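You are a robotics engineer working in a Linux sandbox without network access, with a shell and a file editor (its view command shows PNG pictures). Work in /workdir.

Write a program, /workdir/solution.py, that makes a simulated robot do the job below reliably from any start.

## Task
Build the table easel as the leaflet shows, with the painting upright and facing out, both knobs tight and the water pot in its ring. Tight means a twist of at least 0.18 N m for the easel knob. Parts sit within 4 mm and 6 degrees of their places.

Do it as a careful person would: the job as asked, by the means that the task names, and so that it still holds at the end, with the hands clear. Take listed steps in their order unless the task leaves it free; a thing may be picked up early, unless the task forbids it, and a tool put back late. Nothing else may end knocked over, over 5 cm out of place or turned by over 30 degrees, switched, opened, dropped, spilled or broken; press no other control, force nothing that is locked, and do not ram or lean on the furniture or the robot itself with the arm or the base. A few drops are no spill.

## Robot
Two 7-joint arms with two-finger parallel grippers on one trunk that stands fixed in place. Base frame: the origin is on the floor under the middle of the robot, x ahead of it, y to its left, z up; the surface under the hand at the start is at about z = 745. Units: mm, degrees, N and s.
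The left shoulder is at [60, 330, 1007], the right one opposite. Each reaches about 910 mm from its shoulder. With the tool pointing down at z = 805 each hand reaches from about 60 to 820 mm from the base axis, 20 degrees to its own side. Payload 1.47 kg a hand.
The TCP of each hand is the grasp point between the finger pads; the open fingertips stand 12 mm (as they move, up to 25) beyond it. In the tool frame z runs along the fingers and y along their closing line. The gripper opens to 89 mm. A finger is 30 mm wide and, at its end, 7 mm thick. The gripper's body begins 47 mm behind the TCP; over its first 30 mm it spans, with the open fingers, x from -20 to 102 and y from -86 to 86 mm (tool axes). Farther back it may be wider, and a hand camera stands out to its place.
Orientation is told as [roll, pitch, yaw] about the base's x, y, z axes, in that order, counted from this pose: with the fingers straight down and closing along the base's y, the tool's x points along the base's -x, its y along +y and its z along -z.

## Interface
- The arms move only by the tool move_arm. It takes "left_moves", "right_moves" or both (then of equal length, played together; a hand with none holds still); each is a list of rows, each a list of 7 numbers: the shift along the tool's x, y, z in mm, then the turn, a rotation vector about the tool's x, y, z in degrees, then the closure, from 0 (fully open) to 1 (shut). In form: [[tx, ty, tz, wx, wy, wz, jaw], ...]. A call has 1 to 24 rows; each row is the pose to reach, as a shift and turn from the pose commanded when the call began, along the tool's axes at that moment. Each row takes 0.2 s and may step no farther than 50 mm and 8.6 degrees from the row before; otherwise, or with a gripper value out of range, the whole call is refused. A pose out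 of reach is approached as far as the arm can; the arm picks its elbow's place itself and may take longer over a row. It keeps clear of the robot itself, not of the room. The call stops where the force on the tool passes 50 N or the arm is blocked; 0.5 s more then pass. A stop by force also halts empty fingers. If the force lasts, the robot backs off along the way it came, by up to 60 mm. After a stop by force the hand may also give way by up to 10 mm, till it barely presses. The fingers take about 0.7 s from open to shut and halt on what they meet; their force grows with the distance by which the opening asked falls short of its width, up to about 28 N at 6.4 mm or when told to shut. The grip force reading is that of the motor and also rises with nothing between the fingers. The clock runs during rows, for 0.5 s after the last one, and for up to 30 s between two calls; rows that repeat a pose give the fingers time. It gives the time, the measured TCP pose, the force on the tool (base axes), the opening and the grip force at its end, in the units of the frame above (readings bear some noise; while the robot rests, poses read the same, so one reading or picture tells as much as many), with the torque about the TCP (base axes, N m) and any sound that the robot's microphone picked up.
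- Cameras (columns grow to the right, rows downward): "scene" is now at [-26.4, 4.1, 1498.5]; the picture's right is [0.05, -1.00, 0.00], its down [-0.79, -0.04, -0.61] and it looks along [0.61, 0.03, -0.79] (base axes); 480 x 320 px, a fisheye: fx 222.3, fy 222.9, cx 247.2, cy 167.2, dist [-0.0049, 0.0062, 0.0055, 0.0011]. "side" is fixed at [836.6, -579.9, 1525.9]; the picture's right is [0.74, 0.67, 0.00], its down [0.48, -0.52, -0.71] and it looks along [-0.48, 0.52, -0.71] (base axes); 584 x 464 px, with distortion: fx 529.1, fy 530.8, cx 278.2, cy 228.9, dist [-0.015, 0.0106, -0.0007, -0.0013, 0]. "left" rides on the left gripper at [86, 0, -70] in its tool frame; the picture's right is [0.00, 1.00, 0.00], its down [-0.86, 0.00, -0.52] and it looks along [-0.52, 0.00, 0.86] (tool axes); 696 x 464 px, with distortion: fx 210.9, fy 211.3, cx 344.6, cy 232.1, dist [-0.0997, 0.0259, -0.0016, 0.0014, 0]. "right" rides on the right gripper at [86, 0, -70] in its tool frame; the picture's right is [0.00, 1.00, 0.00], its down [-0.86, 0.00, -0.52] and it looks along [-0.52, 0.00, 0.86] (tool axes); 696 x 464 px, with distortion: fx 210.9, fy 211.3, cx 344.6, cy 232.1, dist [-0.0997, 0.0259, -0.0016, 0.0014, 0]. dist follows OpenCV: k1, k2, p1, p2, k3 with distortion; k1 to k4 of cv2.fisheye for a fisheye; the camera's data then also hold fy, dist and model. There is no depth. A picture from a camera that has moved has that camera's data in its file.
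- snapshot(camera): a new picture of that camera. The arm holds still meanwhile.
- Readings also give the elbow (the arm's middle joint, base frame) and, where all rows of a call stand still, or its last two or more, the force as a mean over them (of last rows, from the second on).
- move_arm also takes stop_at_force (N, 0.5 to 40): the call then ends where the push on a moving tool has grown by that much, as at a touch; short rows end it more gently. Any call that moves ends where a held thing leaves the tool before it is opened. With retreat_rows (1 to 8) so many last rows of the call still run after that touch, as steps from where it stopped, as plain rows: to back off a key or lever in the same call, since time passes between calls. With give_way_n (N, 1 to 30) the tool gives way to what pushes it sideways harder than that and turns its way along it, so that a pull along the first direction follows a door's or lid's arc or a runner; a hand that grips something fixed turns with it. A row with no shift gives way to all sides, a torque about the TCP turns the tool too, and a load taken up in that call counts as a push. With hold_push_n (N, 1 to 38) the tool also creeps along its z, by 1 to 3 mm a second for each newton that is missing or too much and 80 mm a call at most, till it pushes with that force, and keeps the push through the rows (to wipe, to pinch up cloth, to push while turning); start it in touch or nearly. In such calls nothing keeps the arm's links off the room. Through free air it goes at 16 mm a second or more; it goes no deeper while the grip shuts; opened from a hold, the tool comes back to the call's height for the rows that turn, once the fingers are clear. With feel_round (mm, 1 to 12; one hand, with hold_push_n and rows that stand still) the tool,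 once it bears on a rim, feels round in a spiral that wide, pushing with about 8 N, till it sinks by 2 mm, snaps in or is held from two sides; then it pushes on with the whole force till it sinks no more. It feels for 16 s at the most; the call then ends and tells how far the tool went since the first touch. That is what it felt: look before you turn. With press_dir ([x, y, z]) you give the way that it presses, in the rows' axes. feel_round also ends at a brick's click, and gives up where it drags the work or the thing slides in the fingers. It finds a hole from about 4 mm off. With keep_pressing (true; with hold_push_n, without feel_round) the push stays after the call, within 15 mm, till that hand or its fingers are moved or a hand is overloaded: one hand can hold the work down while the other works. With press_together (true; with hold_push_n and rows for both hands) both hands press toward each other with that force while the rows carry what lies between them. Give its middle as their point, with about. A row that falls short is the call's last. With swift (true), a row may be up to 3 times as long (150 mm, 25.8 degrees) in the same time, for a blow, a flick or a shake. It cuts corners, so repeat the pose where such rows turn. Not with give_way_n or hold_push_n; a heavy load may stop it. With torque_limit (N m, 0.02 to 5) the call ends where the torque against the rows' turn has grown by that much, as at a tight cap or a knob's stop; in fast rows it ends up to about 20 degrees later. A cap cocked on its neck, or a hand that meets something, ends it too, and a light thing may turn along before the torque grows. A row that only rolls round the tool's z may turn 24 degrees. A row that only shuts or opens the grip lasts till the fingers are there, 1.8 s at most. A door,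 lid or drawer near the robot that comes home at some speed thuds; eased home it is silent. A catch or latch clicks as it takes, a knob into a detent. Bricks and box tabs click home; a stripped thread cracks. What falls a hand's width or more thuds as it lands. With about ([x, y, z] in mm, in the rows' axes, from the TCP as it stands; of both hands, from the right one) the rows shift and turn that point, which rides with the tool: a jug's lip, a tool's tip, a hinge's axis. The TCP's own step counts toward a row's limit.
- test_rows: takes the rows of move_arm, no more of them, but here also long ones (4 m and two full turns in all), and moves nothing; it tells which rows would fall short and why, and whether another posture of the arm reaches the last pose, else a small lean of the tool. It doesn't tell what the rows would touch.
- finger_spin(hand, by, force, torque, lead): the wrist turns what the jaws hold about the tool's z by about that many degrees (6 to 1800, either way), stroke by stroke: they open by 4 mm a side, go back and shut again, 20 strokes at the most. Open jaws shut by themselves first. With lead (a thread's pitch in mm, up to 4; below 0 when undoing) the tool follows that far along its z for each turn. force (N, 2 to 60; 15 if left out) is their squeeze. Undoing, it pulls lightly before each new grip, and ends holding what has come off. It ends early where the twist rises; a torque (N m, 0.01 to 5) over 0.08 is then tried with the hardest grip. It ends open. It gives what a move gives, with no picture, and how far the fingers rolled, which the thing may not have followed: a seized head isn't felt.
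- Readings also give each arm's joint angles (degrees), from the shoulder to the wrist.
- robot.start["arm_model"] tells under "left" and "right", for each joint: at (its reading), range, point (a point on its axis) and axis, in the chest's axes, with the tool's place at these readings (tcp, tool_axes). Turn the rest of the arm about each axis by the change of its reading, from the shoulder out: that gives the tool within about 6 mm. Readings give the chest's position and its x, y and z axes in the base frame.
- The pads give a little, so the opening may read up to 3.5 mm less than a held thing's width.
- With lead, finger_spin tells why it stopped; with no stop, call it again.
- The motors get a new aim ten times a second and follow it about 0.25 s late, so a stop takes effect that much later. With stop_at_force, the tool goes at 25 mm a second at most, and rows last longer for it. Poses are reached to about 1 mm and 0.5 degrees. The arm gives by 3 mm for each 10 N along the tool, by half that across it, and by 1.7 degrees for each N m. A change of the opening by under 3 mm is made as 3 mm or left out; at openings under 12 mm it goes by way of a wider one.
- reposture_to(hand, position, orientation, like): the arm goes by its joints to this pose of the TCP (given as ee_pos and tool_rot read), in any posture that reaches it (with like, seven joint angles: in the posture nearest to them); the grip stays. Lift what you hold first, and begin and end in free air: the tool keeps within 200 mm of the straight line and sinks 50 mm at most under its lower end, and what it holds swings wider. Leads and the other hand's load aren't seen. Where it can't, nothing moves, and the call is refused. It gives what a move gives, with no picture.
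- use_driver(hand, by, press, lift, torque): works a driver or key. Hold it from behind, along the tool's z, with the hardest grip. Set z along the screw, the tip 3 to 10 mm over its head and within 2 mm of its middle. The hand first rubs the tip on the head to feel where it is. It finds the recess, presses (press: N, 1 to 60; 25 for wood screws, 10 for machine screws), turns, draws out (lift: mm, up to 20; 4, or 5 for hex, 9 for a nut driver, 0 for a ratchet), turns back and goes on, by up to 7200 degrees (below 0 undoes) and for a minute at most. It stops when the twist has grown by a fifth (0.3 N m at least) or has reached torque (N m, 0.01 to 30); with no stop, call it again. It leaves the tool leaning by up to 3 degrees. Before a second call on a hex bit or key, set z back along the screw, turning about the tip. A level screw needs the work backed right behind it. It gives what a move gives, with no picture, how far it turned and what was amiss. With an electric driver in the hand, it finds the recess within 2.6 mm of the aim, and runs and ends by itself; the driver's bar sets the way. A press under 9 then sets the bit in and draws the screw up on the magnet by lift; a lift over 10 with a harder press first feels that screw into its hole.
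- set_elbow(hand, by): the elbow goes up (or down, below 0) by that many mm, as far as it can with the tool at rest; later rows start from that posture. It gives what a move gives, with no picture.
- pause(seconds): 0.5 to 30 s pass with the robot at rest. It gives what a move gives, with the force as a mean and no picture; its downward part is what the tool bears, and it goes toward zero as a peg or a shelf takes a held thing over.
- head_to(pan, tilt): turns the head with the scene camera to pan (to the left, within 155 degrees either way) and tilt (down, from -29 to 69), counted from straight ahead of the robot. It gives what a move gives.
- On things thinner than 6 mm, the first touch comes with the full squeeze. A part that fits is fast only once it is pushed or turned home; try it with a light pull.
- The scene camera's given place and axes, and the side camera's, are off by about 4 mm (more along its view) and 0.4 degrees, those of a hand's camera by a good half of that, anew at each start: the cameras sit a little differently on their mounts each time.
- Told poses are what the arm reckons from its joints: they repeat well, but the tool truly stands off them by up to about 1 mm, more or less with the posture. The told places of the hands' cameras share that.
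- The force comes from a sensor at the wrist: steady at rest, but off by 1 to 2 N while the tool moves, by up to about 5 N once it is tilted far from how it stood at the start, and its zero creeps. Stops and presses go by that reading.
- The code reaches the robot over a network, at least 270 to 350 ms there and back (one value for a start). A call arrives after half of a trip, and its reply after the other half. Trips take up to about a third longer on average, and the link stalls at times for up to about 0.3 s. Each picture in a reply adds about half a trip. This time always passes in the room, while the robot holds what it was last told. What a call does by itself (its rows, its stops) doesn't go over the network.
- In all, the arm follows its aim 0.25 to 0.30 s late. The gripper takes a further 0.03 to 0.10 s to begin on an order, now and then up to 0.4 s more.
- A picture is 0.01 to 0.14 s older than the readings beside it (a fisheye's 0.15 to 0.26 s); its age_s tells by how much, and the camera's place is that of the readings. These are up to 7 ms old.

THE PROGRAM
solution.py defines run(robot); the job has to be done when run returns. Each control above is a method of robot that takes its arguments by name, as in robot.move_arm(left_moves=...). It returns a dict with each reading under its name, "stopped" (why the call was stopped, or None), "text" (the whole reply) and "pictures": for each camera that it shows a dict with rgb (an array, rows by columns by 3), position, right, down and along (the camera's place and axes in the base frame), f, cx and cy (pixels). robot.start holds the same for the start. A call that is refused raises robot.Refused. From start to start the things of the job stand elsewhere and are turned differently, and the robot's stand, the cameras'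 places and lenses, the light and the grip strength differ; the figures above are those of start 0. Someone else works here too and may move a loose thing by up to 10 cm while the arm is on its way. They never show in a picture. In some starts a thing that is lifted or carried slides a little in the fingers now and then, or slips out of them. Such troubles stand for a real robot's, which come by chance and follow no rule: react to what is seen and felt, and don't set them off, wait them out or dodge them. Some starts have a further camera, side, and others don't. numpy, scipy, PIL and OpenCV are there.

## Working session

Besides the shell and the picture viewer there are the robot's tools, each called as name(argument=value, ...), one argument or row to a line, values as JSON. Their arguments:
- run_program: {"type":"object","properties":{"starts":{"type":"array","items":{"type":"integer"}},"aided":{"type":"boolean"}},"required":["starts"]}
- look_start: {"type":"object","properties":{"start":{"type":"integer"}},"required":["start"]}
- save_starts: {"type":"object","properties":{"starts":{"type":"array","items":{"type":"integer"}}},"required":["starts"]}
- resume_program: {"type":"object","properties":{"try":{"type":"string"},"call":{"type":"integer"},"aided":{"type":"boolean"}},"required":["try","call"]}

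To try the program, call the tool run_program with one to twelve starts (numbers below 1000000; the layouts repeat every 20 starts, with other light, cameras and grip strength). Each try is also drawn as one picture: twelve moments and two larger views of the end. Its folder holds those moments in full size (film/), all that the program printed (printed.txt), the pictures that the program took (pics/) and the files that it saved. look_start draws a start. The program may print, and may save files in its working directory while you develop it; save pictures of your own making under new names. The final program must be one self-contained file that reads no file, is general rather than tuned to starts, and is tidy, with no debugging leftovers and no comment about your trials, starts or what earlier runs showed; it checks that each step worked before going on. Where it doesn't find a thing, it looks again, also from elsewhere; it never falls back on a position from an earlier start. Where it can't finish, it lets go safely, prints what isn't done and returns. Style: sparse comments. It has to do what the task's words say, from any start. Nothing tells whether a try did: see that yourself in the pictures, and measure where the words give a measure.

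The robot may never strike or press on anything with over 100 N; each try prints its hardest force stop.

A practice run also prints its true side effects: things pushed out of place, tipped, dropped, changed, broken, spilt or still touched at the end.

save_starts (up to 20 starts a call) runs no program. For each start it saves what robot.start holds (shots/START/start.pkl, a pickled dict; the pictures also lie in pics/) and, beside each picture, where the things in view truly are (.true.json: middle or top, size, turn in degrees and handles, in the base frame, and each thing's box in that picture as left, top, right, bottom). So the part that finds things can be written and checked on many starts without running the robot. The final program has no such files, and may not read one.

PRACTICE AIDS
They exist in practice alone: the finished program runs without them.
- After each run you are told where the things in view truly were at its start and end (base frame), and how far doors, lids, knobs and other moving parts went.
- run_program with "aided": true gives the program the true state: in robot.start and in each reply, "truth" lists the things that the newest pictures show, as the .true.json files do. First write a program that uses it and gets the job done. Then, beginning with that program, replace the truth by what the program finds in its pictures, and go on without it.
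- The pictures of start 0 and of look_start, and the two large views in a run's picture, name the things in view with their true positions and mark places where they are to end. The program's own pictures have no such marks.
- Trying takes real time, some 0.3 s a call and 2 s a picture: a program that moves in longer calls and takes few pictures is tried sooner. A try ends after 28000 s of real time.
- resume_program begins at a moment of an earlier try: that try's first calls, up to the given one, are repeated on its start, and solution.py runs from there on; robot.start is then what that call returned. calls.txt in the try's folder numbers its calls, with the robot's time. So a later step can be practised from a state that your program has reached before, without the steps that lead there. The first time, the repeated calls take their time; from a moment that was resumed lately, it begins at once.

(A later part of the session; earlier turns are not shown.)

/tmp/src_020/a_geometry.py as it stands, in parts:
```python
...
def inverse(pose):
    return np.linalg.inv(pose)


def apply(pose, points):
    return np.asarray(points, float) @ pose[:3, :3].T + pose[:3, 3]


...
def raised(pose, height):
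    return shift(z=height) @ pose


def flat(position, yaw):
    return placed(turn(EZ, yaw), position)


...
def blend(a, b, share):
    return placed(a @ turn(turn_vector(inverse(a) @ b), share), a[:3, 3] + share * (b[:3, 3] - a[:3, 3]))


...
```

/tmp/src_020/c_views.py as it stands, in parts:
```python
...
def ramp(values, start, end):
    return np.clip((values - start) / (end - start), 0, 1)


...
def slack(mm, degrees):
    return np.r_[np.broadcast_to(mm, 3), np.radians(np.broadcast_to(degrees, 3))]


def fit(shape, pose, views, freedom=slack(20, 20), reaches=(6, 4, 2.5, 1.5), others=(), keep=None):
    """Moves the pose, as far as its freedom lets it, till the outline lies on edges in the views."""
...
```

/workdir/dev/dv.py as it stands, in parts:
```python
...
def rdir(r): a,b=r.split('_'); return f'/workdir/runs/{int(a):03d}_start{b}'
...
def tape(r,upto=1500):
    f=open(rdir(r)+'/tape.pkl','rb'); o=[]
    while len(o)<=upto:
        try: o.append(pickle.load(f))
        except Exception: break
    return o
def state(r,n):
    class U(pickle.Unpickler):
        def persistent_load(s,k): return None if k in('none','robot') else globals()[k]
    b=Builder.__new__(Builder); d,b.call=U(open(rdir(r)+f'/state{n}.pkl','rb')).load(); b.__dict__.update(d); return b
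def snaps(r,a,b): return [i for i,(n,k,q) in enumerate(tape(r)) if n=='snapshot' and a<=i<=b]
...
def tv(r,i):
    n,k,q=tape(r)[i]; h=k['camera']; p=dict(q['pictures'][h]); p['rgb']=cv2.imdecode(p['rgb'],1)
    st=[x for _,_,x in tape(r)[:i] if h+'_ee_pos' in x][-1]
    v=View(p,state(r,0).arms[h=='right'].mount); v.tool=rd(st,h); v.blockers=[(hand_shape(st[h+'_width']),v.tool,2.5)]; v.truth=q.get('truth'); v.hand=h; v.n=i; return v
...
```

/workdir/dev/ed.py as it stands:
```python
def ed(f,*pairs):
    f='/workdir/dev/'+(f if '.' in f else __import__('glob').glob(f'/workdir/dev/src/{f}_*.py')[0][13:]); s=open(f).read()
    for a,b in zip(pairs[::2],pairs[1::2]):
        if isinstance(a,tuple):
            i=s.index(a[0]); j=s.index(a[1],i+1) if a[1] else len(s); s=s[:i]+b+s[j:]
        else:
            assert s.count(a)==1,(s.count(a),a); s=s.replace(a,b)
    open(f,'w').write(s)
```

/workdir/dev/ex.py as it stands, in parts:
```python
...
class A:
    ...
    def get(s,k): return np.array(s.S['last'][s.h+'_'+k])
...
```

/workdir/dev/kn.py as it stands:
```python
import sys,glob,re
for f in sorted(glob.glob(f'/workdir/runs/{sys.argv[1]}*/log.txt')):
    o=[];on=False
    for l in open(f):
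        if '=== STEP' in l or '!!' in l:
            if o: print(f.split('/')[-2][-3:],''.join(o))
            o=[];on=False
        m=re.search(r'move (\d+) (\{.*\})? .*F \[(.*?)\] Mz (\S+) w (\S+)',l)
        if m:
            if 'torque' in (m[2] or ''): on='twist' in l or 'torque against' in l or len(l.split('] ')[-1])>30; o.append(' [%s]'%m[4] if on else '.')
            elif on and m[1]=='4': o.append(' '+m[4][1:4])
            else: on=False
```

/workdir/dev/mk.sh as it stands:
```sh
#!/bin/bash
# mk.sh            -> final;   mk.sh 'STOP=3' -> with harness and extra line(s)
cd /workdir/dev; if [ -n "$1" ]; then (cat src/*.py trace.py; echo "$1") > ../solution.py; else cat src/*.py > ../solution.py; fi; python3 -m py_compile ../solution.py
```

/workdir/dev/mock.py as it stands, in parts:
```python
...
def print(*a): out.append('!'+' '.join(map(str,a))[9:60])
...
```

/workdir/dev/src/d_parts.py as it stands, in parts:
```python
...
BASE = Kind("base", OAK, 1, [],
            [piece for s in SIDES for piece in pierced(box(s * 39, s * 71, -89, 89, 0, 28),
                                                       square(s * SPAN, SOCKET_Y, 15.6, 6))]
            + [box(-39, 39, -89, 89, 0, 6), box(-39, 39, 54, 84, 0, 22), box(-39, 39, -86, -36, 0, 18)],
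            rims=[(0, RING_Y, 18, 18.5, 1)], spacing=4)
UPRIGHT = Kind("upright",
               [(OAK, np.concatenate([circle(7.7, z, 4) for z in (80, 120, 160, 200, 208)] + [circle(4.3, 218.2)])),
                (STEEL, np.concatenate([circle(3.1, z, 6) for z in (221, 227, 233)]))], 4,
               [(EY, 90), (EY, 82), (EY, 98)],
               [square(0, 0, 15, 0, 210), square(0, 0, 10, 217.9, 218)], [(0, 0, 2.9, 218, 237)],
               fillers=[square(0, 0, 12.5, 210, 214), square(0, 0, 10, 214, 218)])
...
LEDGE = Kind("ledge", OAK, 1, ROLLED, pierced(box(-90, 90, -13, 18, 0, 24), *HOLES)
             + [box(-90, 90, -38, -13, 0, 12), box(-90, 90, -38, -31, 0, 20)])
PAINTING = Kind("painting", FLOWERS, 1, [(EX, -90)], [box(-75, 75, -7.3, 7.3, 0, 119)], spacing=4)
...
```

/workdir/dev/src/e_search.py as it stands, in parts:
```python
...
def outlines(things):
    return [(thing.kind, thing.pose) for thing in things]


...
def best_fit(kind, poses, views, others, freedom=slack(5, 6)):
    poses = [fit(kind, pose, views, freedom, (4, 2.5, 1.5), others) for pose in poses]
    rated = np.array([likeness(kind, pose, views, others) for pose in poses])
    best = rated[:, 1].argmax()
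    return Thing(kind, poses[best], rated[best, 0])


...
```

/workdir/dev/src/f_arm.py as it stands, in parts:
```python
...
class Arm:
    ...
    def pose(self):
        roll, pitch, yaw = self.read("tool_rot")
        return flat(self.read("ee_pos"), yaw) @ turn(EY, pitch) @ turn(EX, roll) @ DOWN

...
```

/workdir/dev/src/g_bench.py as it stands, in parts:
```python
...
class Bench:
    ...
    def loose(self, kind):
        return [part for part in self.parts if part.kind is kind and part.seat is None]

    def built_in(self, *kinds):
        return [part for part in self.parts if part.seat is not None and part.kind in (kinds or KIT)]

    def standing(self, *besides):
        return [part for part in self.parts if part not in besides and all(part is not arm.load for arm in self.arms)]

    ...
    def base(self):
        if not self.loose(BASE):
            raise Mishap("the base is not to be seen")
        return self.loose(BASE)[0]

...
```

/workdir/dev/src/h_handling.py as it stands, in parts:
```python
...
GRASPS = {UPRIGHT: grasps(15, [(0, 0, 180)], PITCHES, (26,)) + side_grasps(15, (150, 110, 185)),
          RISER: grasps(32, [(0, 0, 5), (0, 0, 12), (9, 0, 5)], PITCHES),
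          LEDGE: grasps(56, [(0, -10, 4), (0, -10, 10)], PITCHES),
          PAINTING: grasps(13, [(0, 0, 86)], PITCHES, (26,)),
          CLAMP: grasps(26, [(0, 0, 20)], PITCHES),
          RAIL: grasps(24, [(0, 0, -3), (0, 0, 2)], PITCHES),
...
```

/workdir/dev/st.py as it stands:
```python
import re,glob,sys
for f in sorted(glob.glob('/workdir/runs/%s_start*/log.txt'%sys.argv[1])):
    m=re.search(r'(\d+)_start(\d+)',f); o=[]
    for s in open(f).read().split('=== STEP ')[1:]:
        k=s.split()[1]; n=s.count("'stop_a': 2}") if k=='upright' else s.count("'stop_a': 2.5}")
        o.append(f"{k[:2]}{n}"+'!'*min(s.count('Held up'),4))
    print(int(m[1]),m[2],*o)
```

resume_program(
  try="024_start111",
  call=195,
  aided=true,
)

```text
start 111: the program ran to its end; ended at 661 s after 103 calls; force stops 0; side effects: none; picture: runs/026_start111/film.png
truly, at the start (base frame, mm): easel base middle [452.0, 68.0, 759.0], turned -86.0 degrees; easel upright middle [571.0, 403.0, 872.0], turned -89.0 degrees; riser block middle [463.0, 386.0, 764.0], turned 124.0 degrees; easel upright middle [572.0, 333.0, 872.0], turned -89.0 degrees; riser block middle [503.0, 312.0, 764.0], turned -89.0 degrees; canvas ledge middle [465.0, 470.0, 763.0], turned 13.0 degrees; flower painting middle [570.0, -160.0, 813.0], turned -90.0 degrees; clamp bar middle [465.0, -213.0, 772.0], turned 5.0 degrees; head rail middle [337.0, 327.0, 766.0], turned -89.0 degrees; blue water pot middle [408.0, -105.0, 771.0], turned -95.0 degrees; easel knob middle [435.0, -316.0, 757.0], turned -41.0 degrees; easel knob middle [609.0, -235.0, 765.0], turned 128.0 degrees; easel fittings board middle [460.0, -160.0, 758.0], turned -90.0 degrees; easel parts board middle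 [457.0, 330.0, 761.0], turned -89.0 degrees
truly, at the end (base frame, mm): easel base middle [452.0, 68.0, 759.0], turned -86.0 degrees; easel upright middle [462.0, 124.0, 870.0], turned -86.0 degrees; riser block middle [462.0, 124.0, 784.0], turned -86.0 degrees; easel upright middle [470.0, 14.0, 870.0], turned -86.0 degrees; riser block middle [470.0, 15.0, 784.0], turned 4.0 degrees; canvas ledge middle [465.0, 470.0, 763.0], turned 13.0 degrees; flower painting middle [570.0, -160.0, 813.0], turned -90.0 degrees; clamp bar middle [465.0, -213.0, 772.0], turned 5.0 degrees; head rail middle [337.0, 327.0, 766.0], turned -89.0 degrees; blue water pot middle [408.0, -105.0, 771.0], turned -95.0 degrees; easel knob middle [435.0, -316.0, 757.0], turned -41.0 degrees; easel knob middle [609.0, -235.0, 765.0], turned 128.0 degrees; easel fittings board middle [460.0, -160.0, 758.0], turned -90.0 degrees; easel parts board middle [457.0, 330.0, 761.0], turned -89.0 degrees
172 the riser slipped out of the fingers.
steps 5
```

```bash
cd /workdir; ./lg 26_111 100 135 f | cut -c1-130;  ./lg 26_111 158 185 f | cut -c1-150
```

```text
102 === STEP 2 riser [-55 14 28] cpu 0
102 PLAN 3.3 left g1.5 [-5.3 37.6 0 -172] False
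103 r 24 [252.5 -433.4 1117.6] [-0.2 -0.1 -168.2] F [-0.4 0.3 0.3] Mz 0.01 w 88.9 
104 r 5 [250.9 -529.1 1059] [0.2 -0.2 -180] F [-0.4 0.3 0.4] Mz 0 w 88.9 
105 l 21 [493.3 5.3 954.5] [-0.3 -0.3 -172.2] F [0.6 0.2 -0.3] Mz -0.01 w 88.6 
107 l 9 [451.2 100.6 996.8] [0 0.1 -171.9] F [0.5 0.2 -0.2] Mz 0 w 88.9 
109 l 10 [547.4 63.1 927.2] [0 0.2 -171.9] F [0.5 -0.2 -0.1] Mz -0.02 w 88.9 
110 LOCATE [0.5 -1.2 -0] riser [488.5 53.8 762] y7.9 t0 m0.77 TRUE d[0.5 -1.2 -0] y8 t0
110 PLAN 3.3 left g1.5 [-5.2 37.6 0 -172.1] False
111 l 6 [532.1 72.5 848] [0 -38.1 -171.9] F [0.4 0.2 0] Mz 0.02 w 15.1 
113 l 1 [526 71.1 839.2] [0 -38 -172.3] F [0.6 0.2 -0.2] Mz 0 w 15.1 
114 l 12 {5} [492.4 66.4 796.1] [-0.1 -38.1 -172.3] F [0.5 0.3 -0.1] Mz 0.01 w 15.1 
115 l 1 [492.4 66.6 796.1] [0 -38.1 -172.3] F [0.5 0 0] Mz -0.01 w 7.9 
117 l 5 [492.8 66.6 845.9] [0 -38 -172.3] F [0.4 0.3 -0.4] Mz 0.01 w 7.9 
118 HELD 0.59/0.66 TRUE d[1 0 -0] y8 t0
119 l 17 [509.3 256.4 847.6] [0.1 -38.3 -90] F [0.4 0.2 -0.1] Mz -0.03 w 7.9 
120 HELD 0.61/0.66 TRUE d[0.4 -0.3 0.7] y90 t0
121 l 13 {2.5} [509.8 256.1 822.5] [0.1 -38.3 -90.1] F [0.5 0.1 -0.2] Mz -0.04 w 7.9 
122 l 19 {2.5} [510.6 256.5 798.2] [0.1 -38.2 -90.1] F [0.4 0.3 0] Mz -0.03 w 7.9 TOUCH
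123 l 1 [510.6 256.4 798.2] [0.1 -38.2 -90.1] F [0.4 0.3 -0.1] Mz -0.04 w 22 
124 l 3 [510.3 280.9 849.8] [0.2 -38.2 -90.1] F [0.4 0.1 -0.3] Mz -0.04 w 22 
124 PLAN 4.2 left g0 [0 0 0 90] True
125 l 24 [494 286.9 913.4] [4.6 6.2 126.1] F [0.5 0.2 -0.3] Mz -0.01 w 22 
126 l 6 [490.3 289.3 929.3] [0 0.1 89.8] F [0.4 0 -0.3] Mz 0 w 22 
128 l 4 [577.4 231.4 928.9] [0.1 0 90.1] F [0.5 0.3 -0.2] Mz -0.02 w 22 
129 LOCATE [0.6 -0.8 0.6] riser [522.9 250 764.6] y89.8 t0 m0.83 TRUE d[0.9 -1 0.6] y90 t0
129 PLAN 4.2 left g0 [0 0 0 -90.2] True
130 l 24 [530.8 247.5 859.2] [0 -0.1 -115.7] F [0.5 0.4 -0.2] Mz 0 w 51.8 
131 l 4 [522.8 250.2 847.7] [-0.1 -0.2 -90.1] F [0.7 0.4 -0.1] Mz 0 w 51.8 
133 l 1 [523 250.2 838.1] [-0.1 -0.2 -90.3] F [0.5 0.2 -0.1] Mz 0 w 51.8 
134 l 11 {5} [523.1 250 782.9] [-0.1 -0.2 -90.3] F [0.5 0.3 -0.2] Mz -0.01 w 51.8 
135 l 1 [523.1 249.9 783.3] [-0.1 -0.1 -90.3] F [0.6 0.3 -0.2] Mz 0 w 32 
158 l 2 [526.4 352.8 928.1] [0.2 -0.2 177.4] F [0.3 0.5 -0.3] Mz -0.02 w 88.9 
160 l 4 [502.1 454 928.8] [0.2 -0.2 176.9] F [0.5 0.4 -0.5] Mz 0 w 88.9 
161 LOCATE [-0.2 0 0.5] riser [529.9 403 764.5] y-2.9 t0 m0.83 TRUE d[0.9 -1 0.5] y-93 t0
161 PLAN 4.2 left g0 [0 0 0 177.1] True
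162 l 4 [530.3 402.6 848] [0.2 -0.2 176.9] F [0.3 0.5 -0.3] Mz -0.01 w 51.8 
164 l 1 [529.3 402.7 837.7] [0.2 -0.2 176.9] F [0.4 0.4 -0.3] Mz -0.01 w 51.8 
165 l 12 {5} [530 403.6 782.9] [0.1 -0.2 176.9] F [0.5 0.3 -0.2] Mz -0.01 w 51.8 
166 l 1 [529.9 403.4 783] [0.2 -0.2 176.9] F [0.3 0.3 0] Mz -0.01 w 32 
168 l 5 [529.4 402.6 832.8] [0.2 -0.2 176.9] F [0.2 0.4 -0.5] Mz -0.01 w 32 
169 HELD 0.58/0.50 TRUE d[0.3 -1.5 0.1] y-93 t0
170 l 24 [444.2 48.9 1040] [0 0.1 94.2] F [0.5 0.3 -0.3] Mz -0.01 w 32 
171 l 1 [413 48.8 1040.1] [0 0 93.8] F [0.4 0.4 -0.5] Mz -0.01 w 0 stopped in row 1 (left hand): the held thing left the tool; the commanded pose is n
172 r paus 0 {'second': 0.5} [250.8 -529.2 1059.1] [0.2 -0.1 -180] F [-0.3 0.1 0.6] Mz 0 w 88.9 
172 !! Held up: the riser slipped out of the fingers.
172 PLAN 8.7 left g1.2 [0 0 0 93.8] True
173 l 4 [378 85.3 928.6] [0.1 0 93.8] F [0.6 0.4 -0.3] Mz -0.01 w 0 
174 l 1 [378.2 85.1 929.1] [0 0 93.8] F [0.6 0.4 -0.4] Mz -0.01 w 88.9 
176 l 6 [469.8 33.4 1049.3] [0 0 93.7] F [0.4 0.3 -0.2] Mz -0.02 w 88.9 
178 l 8 [370.3 7.6 928.6] [0.1 -0.1 93.8] F [0.6 0.3 -0.7] Mz -0.01 w 88.9 
179 LOCATE [-11.2 -0.1 10.8] riser [402.1 48.8 774.8] y92.8 t0 m0.76 TRUE d[1.1 -1.2 -0.2] y-177 t1
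179 PLAN 6 right g1.7 [0.6 -12 0 2.8] True
180 l 16 [250.1 529.1 1059.3] [0.3 -0.2 -180] F [0.4 0.4 -0.4] Mz -0.02 w 88.9 
181 l set_ 0 {'hand': 'left', 'by': 300} [250.2 529 1058.3] [0.2 -0.2 -180] F [0.6 0.5 -0.2] Mz -0.02 w 88.9 
182 r 24 [359.2 -68.5 904.7] [5.5 -7.9 -34.3] F [-0.3 0 0.3] Mz -0.01 w 51.8 
183 r 6 [386.6 47 866.4] [-0.2 -11.9 3] F [0 0.1 0.6] Mz -0.01 w 51.8 
185 r 1 [388.9 47.4 854.6] [-0.1 -11.9 2.9] F [-0.5 -0.1 0.6] Mz 0 w 51.8 
```

```bash
cd /workdir; python3 dev/kn.py 024; python3 dev/st.py 024; ./lg 24_113 200 245 m | cut -c1-130; ./lg 24_117 55 92 m | cut -c1-120; for s in 100 101 104 109 110 113 117; do grep -B1 "DONE painting" runs/024_start$s/log.txt | head -1; done
```

```text
100 ............. [-0.01] .15 .16 .2 .26
100 ............. [-0.13] .18 .2 .19 .13 .1 .15 .12 .26
101 ............. [0.01] .21 .24 .18 .15 .15 .16 .3
101 ............. [-0.05] .08 .13 .14 .15 .2 .28
104 ............. [-0.12] .09 .22 .23
104 ............. [-0.12] .15 .17 .22 .23 .22 .23 .17 .13 .05 .07 .07
109 ............. [-0.03] .2 .26 .24 .2 .14 .15 .14 .32
109 ............. [-0.11] .26
110 ............. [-0.11] .13 .19 .25 .3
110 ............. [-0.1] .19 .17 .12 .1 .09 .23 .26
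113 ............. [-0.03] .09 .12 .18 .22 .27
113 ............. [-0.05] .07 .1 .14 .18 .23 .24
117 ............. [-0.13] .13 .13 .16 .22 .28
117 ............. [-0.09] .15 .16 .15 .2 .27
24 100 up1 up1 ri1 ri1 le1 pa1 cl1 he1 kn2 kn2 wa1
24 101 up1 up1!! ri1 ri1 le1 pa1 cl1! he1 kn2 kn2! wa1
24 104 up1 up1 ri1 ri1! le1 pa1 cl1 he1 kn2 kn2 wa1
24 109 up1 up1 ri1 ri1 le1 pa1 cl1 he2 kn2 kn2 wa1
24 110 up1 up1 ri1 ri1 le1 pa1 cl1 he1 kn2 kn4 wa1
24 111 up1 up1 ri0!!!!
24 113 up1 up1 ri1 ri1! le1 pa2! cl1 he3 kn2 kn2 wa1
24 117 up5! up1 ri1 ri1 le1 pa1 cl1 he1 kn2 kn2 wa1
202 r 12 {5} [560.1 -167 864.4] [-0.4 -0.2 -89.2] w 39 
206 HELD 0.38/0.46 
208 HELD SLID [2.2 0.3 -7.9][-0.1 -0.5 -0.3] 0.69/0.46 
210 HELD 0.71/0.46 
210 BASE True [1 -0.4 -0.2][0 0 -0] 0.80 199 
212 r 19 {2} [474.8 92.3 926.3] [-0.1 0.5 -101.6] w 12.8 TOUCH
215 r 9 {2.5} [486.4 90.5 920.5] [-0.1 0.6 -101.6] w 12.8 
216 r 11 {4.0} [486 91.1 918.8] [-0.1 0.4 -101.6] w 12.8 TOUCH
221 BASE True [-0.3 0.1 -0][0 0 0] 0.82 271 
221 ACCEPT? [-2.4 0.7 0.1] t0.7 merits 0.65 0.64 
221 !! Held up: the painting is not seen on its seat.
221 PLAN 3 left g0 [-0.6 -0.5 0 -102.1] True
223 r set_ 0 {'hand': 'right', 'by': 300} [250.8 -529 1059.4] [-0.1 0.1 179.9] w 89 
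227 LOCATE [0.3 1.4 0.5] painting [487.5 91.6 867.7] y-101.9 t0 m0.54 
227 ACCEPT? [-3.9 0.7 0.6] t0 merits 0.20 0.24 
227 PLAN 3.1 left g0 [0 0 0 -101.9] True
231 l 11 {5} [487.6 91.6 920.1] [0 0.3 -102.1] w 39 
235 HELD 0.68/0.74 
237 HELD SLID [0.2 -0.2 -2.7][-0.1 -0.3 -0.2] 0.74/0.74 
239 HELD 0.73/0.74 
239 BASE True [-0.6 0.7 0][0 0 -0] 0.82 187 
241 l 19 {2} [474.6 90.1 927.2] [0 0.2 -101.6] w 12.8 TOUCH
244 l 9 {2.5} [486.2 88.1 920.9] [0 0.3 -101.6] w 12.8 
245 l 11 {4.0} [486.4 87.7 920.3] [0 0.3 -101.6] w 12.8 TOUCH
57 HELD 0.65/0.68 
59 HELD 0.49/0.68 
61 HELD 0.42/0.68 
61 BASE True [0.1 -0.2 -0][0 0 -0.1] 0.75 500 
63 l 10 {2} [446.4 -52 976] [-6.3 6.3 77.7] w 14.8 TOUCH
65 l 4 {3} [460.3 -74.7 978.5] [0.2 -0.1 77.9] w 14.8 TOUCH
68 l 10 {2} [447.4 -53.8 975.9] [-6.4 6.6 77.5] w 14.8 TOUCH
70 l 4 {3} [459.1 -73.5 978.2] [0.4 -0.3 77.9] w 14.8 TOUCH
73 l 10 {2} [448.5 -55.5 976] [-6.2 6.6 77.4] w 14.8 TOUCH
75 l 4 {3} [459.4 -71.3 978.1] [0.5 0 78.1] w 14.8 TOUCH
78 l 10 {2} [447.4 -53.9 975.7] [-6.4 6.5 77.5] w 14.8 TOUCH
80 l 4 {3} [459.8 -73.5 978.2] [0.3 -0.3 77.9] w 14.8 TOUCH
82 !! Held up: the upright does not go into its socket.
84 HELD SLID [2.1 1 0.6][0.3 -0.6 -0.3] 0.57/0.68 
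86 HELD 0.42/0.68 
86 BASE True [-0.4 0.1 -0][0 0 -0] 0.75 501 
88 l 10 {2} [445.7 -52.8 975.4] [-6.4 7 77.8] w 14.8 TOUCH
90 l 4 {3} [460.9 -75.8 970] [-0.3 0.3 78.2] w 14.8 
91 l 17 {4.0} [461.8 -76.6 956.1] [-0.3 0.4 78.1] w 14.8 TOUCH
[207 395s] ACCEPT? [0.1 0.3 0.6] t0.5 merits 0.60 0.60 
[234 455s] ACCEPT? [0.6 0.2 0. ] t0.5 merits 0.64 0.64 
[223 440s] ACCEPT? [-0.4  1.2  0. ] t0.4 merits 0.61 0.60 
[210 417s] ACCEPT? [ 1.2  0.8 -1. ] t0.5 merits 0.61 0.61 
[212 417s] ACCEPT? [ 1.1  0.  -0.5] t0.4 merits 0.62 0.61 
[250 466s] ACCEPT? [0.8 0.3 0.6] t0.4 merits 0.64 0.63 
[229 438s] ACCEPT? [ 0.9  0.3 -1.1] t0.6 merits 0.53 0.50 
```

```bash
cd /workdir; cat dev/t20.py; for f in runs/02[0-3]*/log.txt; do grep -B2 "DONE painting" $f | head -2 | sed 's/^[^]]*]//; s/merits//; s/True//' | tr '\n' ' ' | tr -s ' ' | sed "s/^/${f:6:2}_${f:14:2}/; s/BASE.*\(TRUE.*ACCEPT\)/\1/"; echo; done | grep .
```

```text
from dv import *
for r in sys.argv[1:]:
    tape.cache_clear(); last=None; o=[]; B=None
    for i in snaps(r,state(r,5).call,9999):
        T=tape(r)[i][2].get('truth') or []
        b=[t for t in T if t['name'].endswith('base')]; p=[t for t in T if t['name'].endswith('painting')]
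        if b: B=flat(b[0]['centre'],b[0]['yaw'])
        if p and B is not None:
            e=apply(inverse(B),p[0]['centre'])
            if length(e[:2])<70 and (last is None or abs(e-last).max()>1.2): o.append('%d%s'%(i,e.round(1))); last=e
    print(r,[state(r,n).call for n in (5,6)],*o)
20_41 TRUE d[-0.6 1.1 0.9] y-98.0 t0 ACCEPT? [ 1.1 -0.1 -1.7] t0.5 0.27 0.30 TRUE d[ 0.2 0.1 -0.9] y-98.0 t0 
20_44 TRUE d[ 1.7 1.6 -0.1] y-105.0 t0 ACCEPT? [-1. 0.3 0.2] t0.4 0.29 0.30 TRUE d[ 0.5 -0.5 0.2] y-105.0 t0 
20_52 TRUE d[ 1.7 -0.6 0.3] y-66.0 t2 ACCEPT? [ 1.2 0.4 -0.8] t0.2 0.31 0.33 TRUE d[ 0.2 0.2 -0.5] y-67.0 t2 
20_54 TRUE d[-0.4 1. 0.6] y-102.0 t0 ACCEPT? [-0.9 -0.3 -1.5] t0.1 0.30 0.30 TRUE d[ 0.7 -1.5 -0.9] y-102.0 t0 
20_57 TRUE d[0.3 1. 1.1] y78.0 t0 ACCEPT? [-0.2 -0.9 -2.4] t0.1 0.33 0.33 TRUE d[-0. -0.1 -1.2] y78.0 t0 
21_46 TRUE d[-0.8 1.2 0. ] y-88.0 t0 ACCEPT? [-0.8 0.1 -1.5] t0.3 0.33 0.32 TRUE d[ 0.4 -0.3 -1.5] y-89.0 t0 
21_48 TRUE d[-0.2 -3. 0.7] y103.0 t0 ACCEPT? [-1.2 -0.2 -1.5] t0.3 0.35 0.35 TRUE d[-1. -0.2 -0.8] y104.0 t0 
21_49 TRUE d[-0. 1.3 1.1] y-95.0 t0 ACCEPT? [ 0.1 -0.6 -1.5] t0.2 0.33 0.33 TRUE d[ 0.4 -0. -0.3] y-95.0 t0 
21_53 TRUE d[-0.2 1.6 0.8] y-102.0 t0 ACCEPT? [ 0.2 0.2 -0.5] t0.4 0.30 0.30 TRUE d[0.1 0. 0.3] y-101.0 t0 
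21_57 TRUE d[0.5 1.2 1.9] y78.0 t0 ACCEPT? [-0.5 -0.4 -3.3] t0.3 0.32 0.33 TRUE d[-0.4 0.9 -1.4] y78.0 t0 
22_61 TRUE d[-0.2 0.3 0.7] y-98.0 t0 ACCEPT? [0.5 1.1 0.2] t0.5 0.60 0.60 TRUE d[-0.1 -0.2 0.3] y-98.0 t0 
22_65 TRUE d[-0.4 0.2 0.3] y-96.0 t0 ACCEPT? [ 0.4 0.3 -0.1] t0.7 0.60 0.61 TRUE d[-0.1 -0.4 -0.3] y-96.0 t0 
22_66 TRUE d[-0.7 1.1 0.4] y-88.0 t0 ACCEPT? [-0.6 0.4 -0.8] t0.4 0.63 0.63 TRUE d[-0.3 -0.6 -0.8] y-88.0 t0 
22_72 TRUE d[-1.1 0.5 0.1] y-78.0 t0 ACCEPT? [ 0.6 0.9 -0.5] t0.4 0.61 0.62 TRUE d[ 0.2 0.5 -0.8] y-78.0 t0 
22_73 TRUE d[0.4 1. 0.6] y-102.0 t0 ACCEPT? [-0.3 0.3 -1. ] t0.6 0.67 0.67 TRUE d[-0. -1.2 -0.9] y-102.0 t0 
22_74 TRUE d[-0.5 -0.6 1.3] y-101.0 t0 ACCEPT? [ 0.8 0.9 -0.9] t0.5 0.54 0.54 TRUE d[-0.6 -2. -0.1] y-101.0 t0 
22_75 TRUE d[-1.4 1.5 1.2] y73.0 t0 ACCEPT? [-0.1 -0.2 -0.6] t0.9 0.58 0.58 TRUE d[-1.6 1. 0.2] y73.0 t0 
22_78 TRUE d[0.6 0.5 0.1] y-87.0 t0 ACCEPT? [-0.3 1. 0.3] t0.4 0.62 0.62 TRUE d[ 0.6 -0.6 -0.1] y-87.0 t0 
23_80 TRUE d[2.1 0.4 0.9] y176.0 t0 ACCEPT? [ 0. 0.4 -2.5] t0.4 0.61 0.61 TRUE d[-0.3 -1. -2. ] y176.0 t0 
23_82 TRUE d[0.6 0. 0.6] y82.0 t0 ACCEPT? [-0.3 0.4 0.1] t0.5 0.64 0.63 TRUE d[ 0. -0.3 0.1] y82.0 t0 
23_83 TRUE d[ 0.4 -0.2 0.4] y-99.0 t0 ACCEPT? [-1.6 -0.4 -0.3] t0.7 0.60 0.61 TRUE d[ 0.4 -1.3 -0.3] y-98.0 t0 
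23_87 TRUE d[ 1.6 -1.2 0.9] y-77.0 t0 ACCEPT? [-0.9 -0.2 -1.4] t0.7 0.55 0.54 TRUE d[ 1.5 -0.1 -1. ] y-77.0 t0 
23_88 TRUE d[0.9 1.5 2.2] y104.0 t0 ACCEPT? [-0.1 0.5 -3.5] t0.3 0.65 0.65 TRUE d[ 0.2 -0.9 -1.7] y104.0 t0 
23_90 TRUE d[ 1. -0.7 0.9] y118.0 t0 ACCEPT? [-1. 0.9 -1. ] t0.8 0.62 0.60 TRUE d[-0.3 -0.2 -0.6] y119.0 t0 
23_96 TRUE d[-0.3 0.3 0.7] y-92.0 t0 ACCEPT? [ 0. 0.3 -0.2] t0.5 0.46 0.46 TRUE d[-0. -0.5 -0. ] y-92.0 t0 
23_99 TRUE d[1.1 1.3 0.6] y89.0 t0 ACCEPT? [ 0.9 0.4 -0.9] t0.4 0.59 0.59 TRUE d[ 0.6 -0.8 -0.7] y89.0 t0 
```

```bash
cd /workdir/dev; cat > t31.py <<'E'
from dv import *
import os,re
for f in sorted(glob.glob('/workdir/runs/02[23]*/state6.pkl'))+['/workdir/runs/024_start100/state6.pkl','/workdir/runs/024_start117/state6.pkl']:
    r=f.split('/')[-2].replace('start','')[1:]; tape.cache_clear(); b=state(r,6); S=snaps(r,state(r,5).call,b.call)
    V=[tv(r,i) for i in S[-4:]]; p=b.built_in(PAINTING)[0]; true=np.nan
    if V[-1].truth:
        E=[]
        for i in snaps(r,S[-2],S[-1]+60):
            T=tape(r)[i][2].get('truth') or []; bb=[t for t in T if t['name'].endswith('base')]; pp=[t for t in T if t['name'].endswith('painting')]
            if bb and pp: E.append(apply(inverse(flat(bb[0]['centre'],bb[0]['yaw'])),pp[0]['centre'])[0])
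        true=np.mean(E)
    C=V[-2:]; P=best_fit(PAINTING,[p.pose],C,outlines(b.standing(p)),slack(1.5,1.5)).middle; o=[]
    for th,fr in ((b.base,slack([5,5,.2],[.05,.05,3])),(b.base,slack([5,5,3],[.05,.05,3])),(b.built_in(LEDGE)[0],slack([3,3,3],[.05,.05,3]))):
        q=fit(th.kind,th.pose,C,fr,others=outlines(b.standing(th))); o.append(apply(inverse(q),P)[0])
    U=[fit(UPRIGHT,u.pose,C,slack([3,3,3],[.05,.05,3]),others=outlines(b.standing(u))) for u in b.built_in(UPRIGHT)]
    o.append((P-(U[0]+U[1])[:3,3]/2)@b.base.pose[:3,0])
    print(r,V[0].hand[0],'true %.1f'%true,np.round(np.array(o)-np.nan_to_num(true),1))
E
python3 t31.py
```

```text
22_61 r true 0.1 [0.4 0.2 0.6 0.1]
22_65 r true -0.1 [0.4 0.2 0.3 0.2]
22_66 r true -2.3 [ 1.7  1.2 -0.2  0.6]
22_72 r true 0.3 [ 0.3  0.1 -0.9 -0.8]
22_73 r true -2.4 [2.1 1.4 1.9 1.5]
22_74 r true -0.5 [1.2 0.5 1.4 0.4]
22_75 r true 0.6 [-0.7 -0.2 -0.6  0.7]
22_78 r true -1.4 [1.  0.9 1.6 0.4]
23_80 r true -1.8 [1.7 0.4 0.4 0.9]
23_82 r true 0.8 [-1.1 -1.   0.   0.3]
23_83 r true -2.7 [1.1 0.8 1.4 0.9]
23_87 r true 0.1 [-1.  -0.4  0.7 -0. ]
23_88 r true 1.9 [-2.1 -0.6 -1.3 -2.1]
23_90 r true -2.2 [1.2 0.5 0.  1.1]
23_96 r true -1.3 [1.4 1.2 0.8 0.2]
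23_99 r true 3.1 [-2.2 -1.6 -2.3 -2.4]
24_100 r true nan [ 0.1 -0.  -1.  -1.3]
24_117 r true nan [1.  1.6 2.  2. ]
```

```bash
cd /workdir/dev; cat > t32.py <<'E'
from dv import *
import os,re
A=[]
FR=[slack([5,5,.2],[.05,.05,3]),slack([5,5,3],[.05,.05,3]),slack([5,5,3],[.5,.5,3])]
for f in sorted(glob.glob('/workdir/runs/02[0123]*/state6.pkl')):
    r=f.split('/')[-2].replace('start','')[1:]; tape.cache_clear(); b=state(r,5); b6=state(r,6)
    L=[int(l.split()[0][1:]) for l in open(rdir(r)+'/log.txt') if '] BASE' in l]; L=[n for n in L if b.call<n<=b6.call]
    S=snaps(r,b.call,L[-2])[-2:]; V=[tv(r,i) for i in S]; p=b.loose(PAINTING)[0]
    for v in V: v.blockers.append((PAINTING,v.tool@inverse(GRASPS[PAINTING][0].pose),4))
    bb=[t for v in V for t in v.truth if t['name'].endswith('base')]
    if not bb: continue
    T=flat(bb[0]['centre'],bb[0]['yaw']); s=np.sign(V[-1].tool[:3,0]@T[:3,0]); o=[]
    for fr in FR:
        q=fit(BASE,b.base.pose,V,fr,others=outlines(b.standing(b.base,p))); e=apply(inverse(T)@q,BASE.middle+[0,0,100]); o+=[s*e[0],e[2]-100]
    q=fit(LEDGE,b.built_in(LEDGE)[0].pose,V,FR[1],others=outlines(b.standing(b.base,p,*b.built_in(LEDGE)))); o.append(s*apply(inverse(T)@q,LEDGE.middle)[0])
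    o.append(s*apply(inverse(T),b.base.middle)[0])
    pp=[t for t in V[-1].truth if t['name'].endswith('painting')][0]; o.append(apply(inverse(V[-1].tool),pp['centre'])[0])
    A.append(o); print(r,V[0].hand[0],'camy %.1f'%V[-1].tool[1,0],np.round(o,1))
A=np.array(A); print(A.mean(0),A.std(0))
E
python3 t32.py
```

```text
20_41 r camy 1.0 [ 0.4  1.  -0.2  0.2 -0.5  0.1 -0.5  0.3  0. ]
20_44 r camy 1.0 [ 1.6  0.1  1.1 -1.   0.9 -1.   0.3  0.1 -0.5]
20_52 r camy 0.9 [ 2.7  0.3  1.7 -0.7  1.6 -0.5  1.1 -1.4  1.3]
20_54 r camy 1.0 [ 1.2  0.7  0.8 -0.   0.7 -0.1 -1.2 -0.3  0.1]
20_57 r camy 1.0 [ 1.5  1.3 -0.  -1.1 -0.3 -1.1  1.   0.3 -1.5]
21_46 r camy 1.0 [ 1.2  0.1  0.5 -1.2  0.4 -1.2  1.1  0.2 -2. ]
21_48 r camy -1.0 [ 1.   0.9  0.4 -0.6  0.9  1.1  0.8  1.1  1.4]
21_49 r camy 1.0 [ 1.2  1.2  1.   0.4  0.6  0.8  0.7  0.2 -0.3]
21_53 r camy 1.0 [1.5 0.8 1.5 0.5 1.5 0.5 1.4 2.2 0.1]
21_57 r camy 1.0 [-1.2  2.  -0.  -0.1 -0.1 -0.  -1.4  0.2 -1.5]
22_61 r camy 1.0 [ 0.8  0.7  0.9 -0.1  1.1 -0.1  0.4 -0.3  0.2]
22_65 r camy 1.0 [-0.1  0.4 -0.1  0.1 -0.1  0.1 -0.2 -0.4  0.7]
22_66 r camy 1.0 [ 1.1  0.5  1.  -0.4  1.1 -0.4 -0.6  1.2 -0.4]
22_72 r camy 1.0 [ 0.3  0.2  0.  -1.2  0.3 -1.2 -0.8  1.2  0.2]
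22_73 r camy 1.0 [ 0.7  0.7  0.5 -0.7  0.7 -0.9  0.6  0.5  0.3]
22_74 r camy 1.0 [-1.3  1.4 -1.5 -0.8 -1.3 -0.8 -1.1  0.9  0.6]
22_75 r camy 1.0 [ 0.7  1.4  0.5  0.4  0.7  0.2  0.7 -1.2 -0.4]
22_78 r camy 1.0 [ 0.5  0.1  0.5 -0.   0.6 -0.   0.6  0.4  0.2]
23_80 r camy -0.1 [ 1.2  1.1  0.4 -2.3  0.5 -2.1  0.4  0.2  1. ]
23_82 r camy 1.0 [ 0.1  0.6 -0.  -0.1  0.2 -0.2 -1.2 -0.1  0.3]
23_83 r camy 1.0 [-0.4  0.6 -0.7 -1.  -0.4 -1.2  0.2 -1.4  0. ]
23_87 r camy -1.0 [ 1.1  1.   0.8 -1.1  1.  -1.1 -0.2  0.2 -0.8]
23_88 r camy 1.0 [ 0.2  2.4 -0.6 -1.9 -0.4 -1.7  0.4 -0.2  0.4]
23_90 r camy -0.9 [ 0.3  1.   0.1 -1.2  0.1 -1.  -0.   0.5  0.6]
23_96 r camy 1.0 [-0.1  0.8 -0.1  0.5  0.1  0.3 -0.4 -0.3  0.5]
23_99 r camy 1.0 [ 0.8  0.7  0.5 -0.8  0.7 -0.8  1.2  0.6  0.1]
[ 0.66  0.85  0.35 -0.55  0.41 -0.47  0.13  0.18  0.04] [0.84 0.55 0.68 0.71 0.66 0.77 0.8  0.78 0.79]
```

```bash
cd /workdir/dev; python3 - <<'E'
from ed import ed
ed('g','slack([5, 5, 0.2], [0.05, 0.05, 3]), others=others)','slack([5, 5, 2], [0.05, 0.05, 3]), others=others)',
'blend(base.pose, pose, ramp(shown, 30, 120))','blend(base.pose, raised(pose, (base.pose - pose)[2, 3]), ramp(shown, 30, 120))')
ed('i','(2.4 if part.kind is PAINTING else 7, 6, 6)','(2.7 if part.kind is PAINTING else 7, 6, 6)')
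E
./mk.sh 'STOP=99; MAXT=2400; MAXR=4000'; timeout 200 python3 mock.py '(2,10,16)' 2>&1 | tail
```

```text
2 kn:r0/0*,r0/0
10 kn:r1/15*,r0/0
16 kn:r0/15*,r0/0
```

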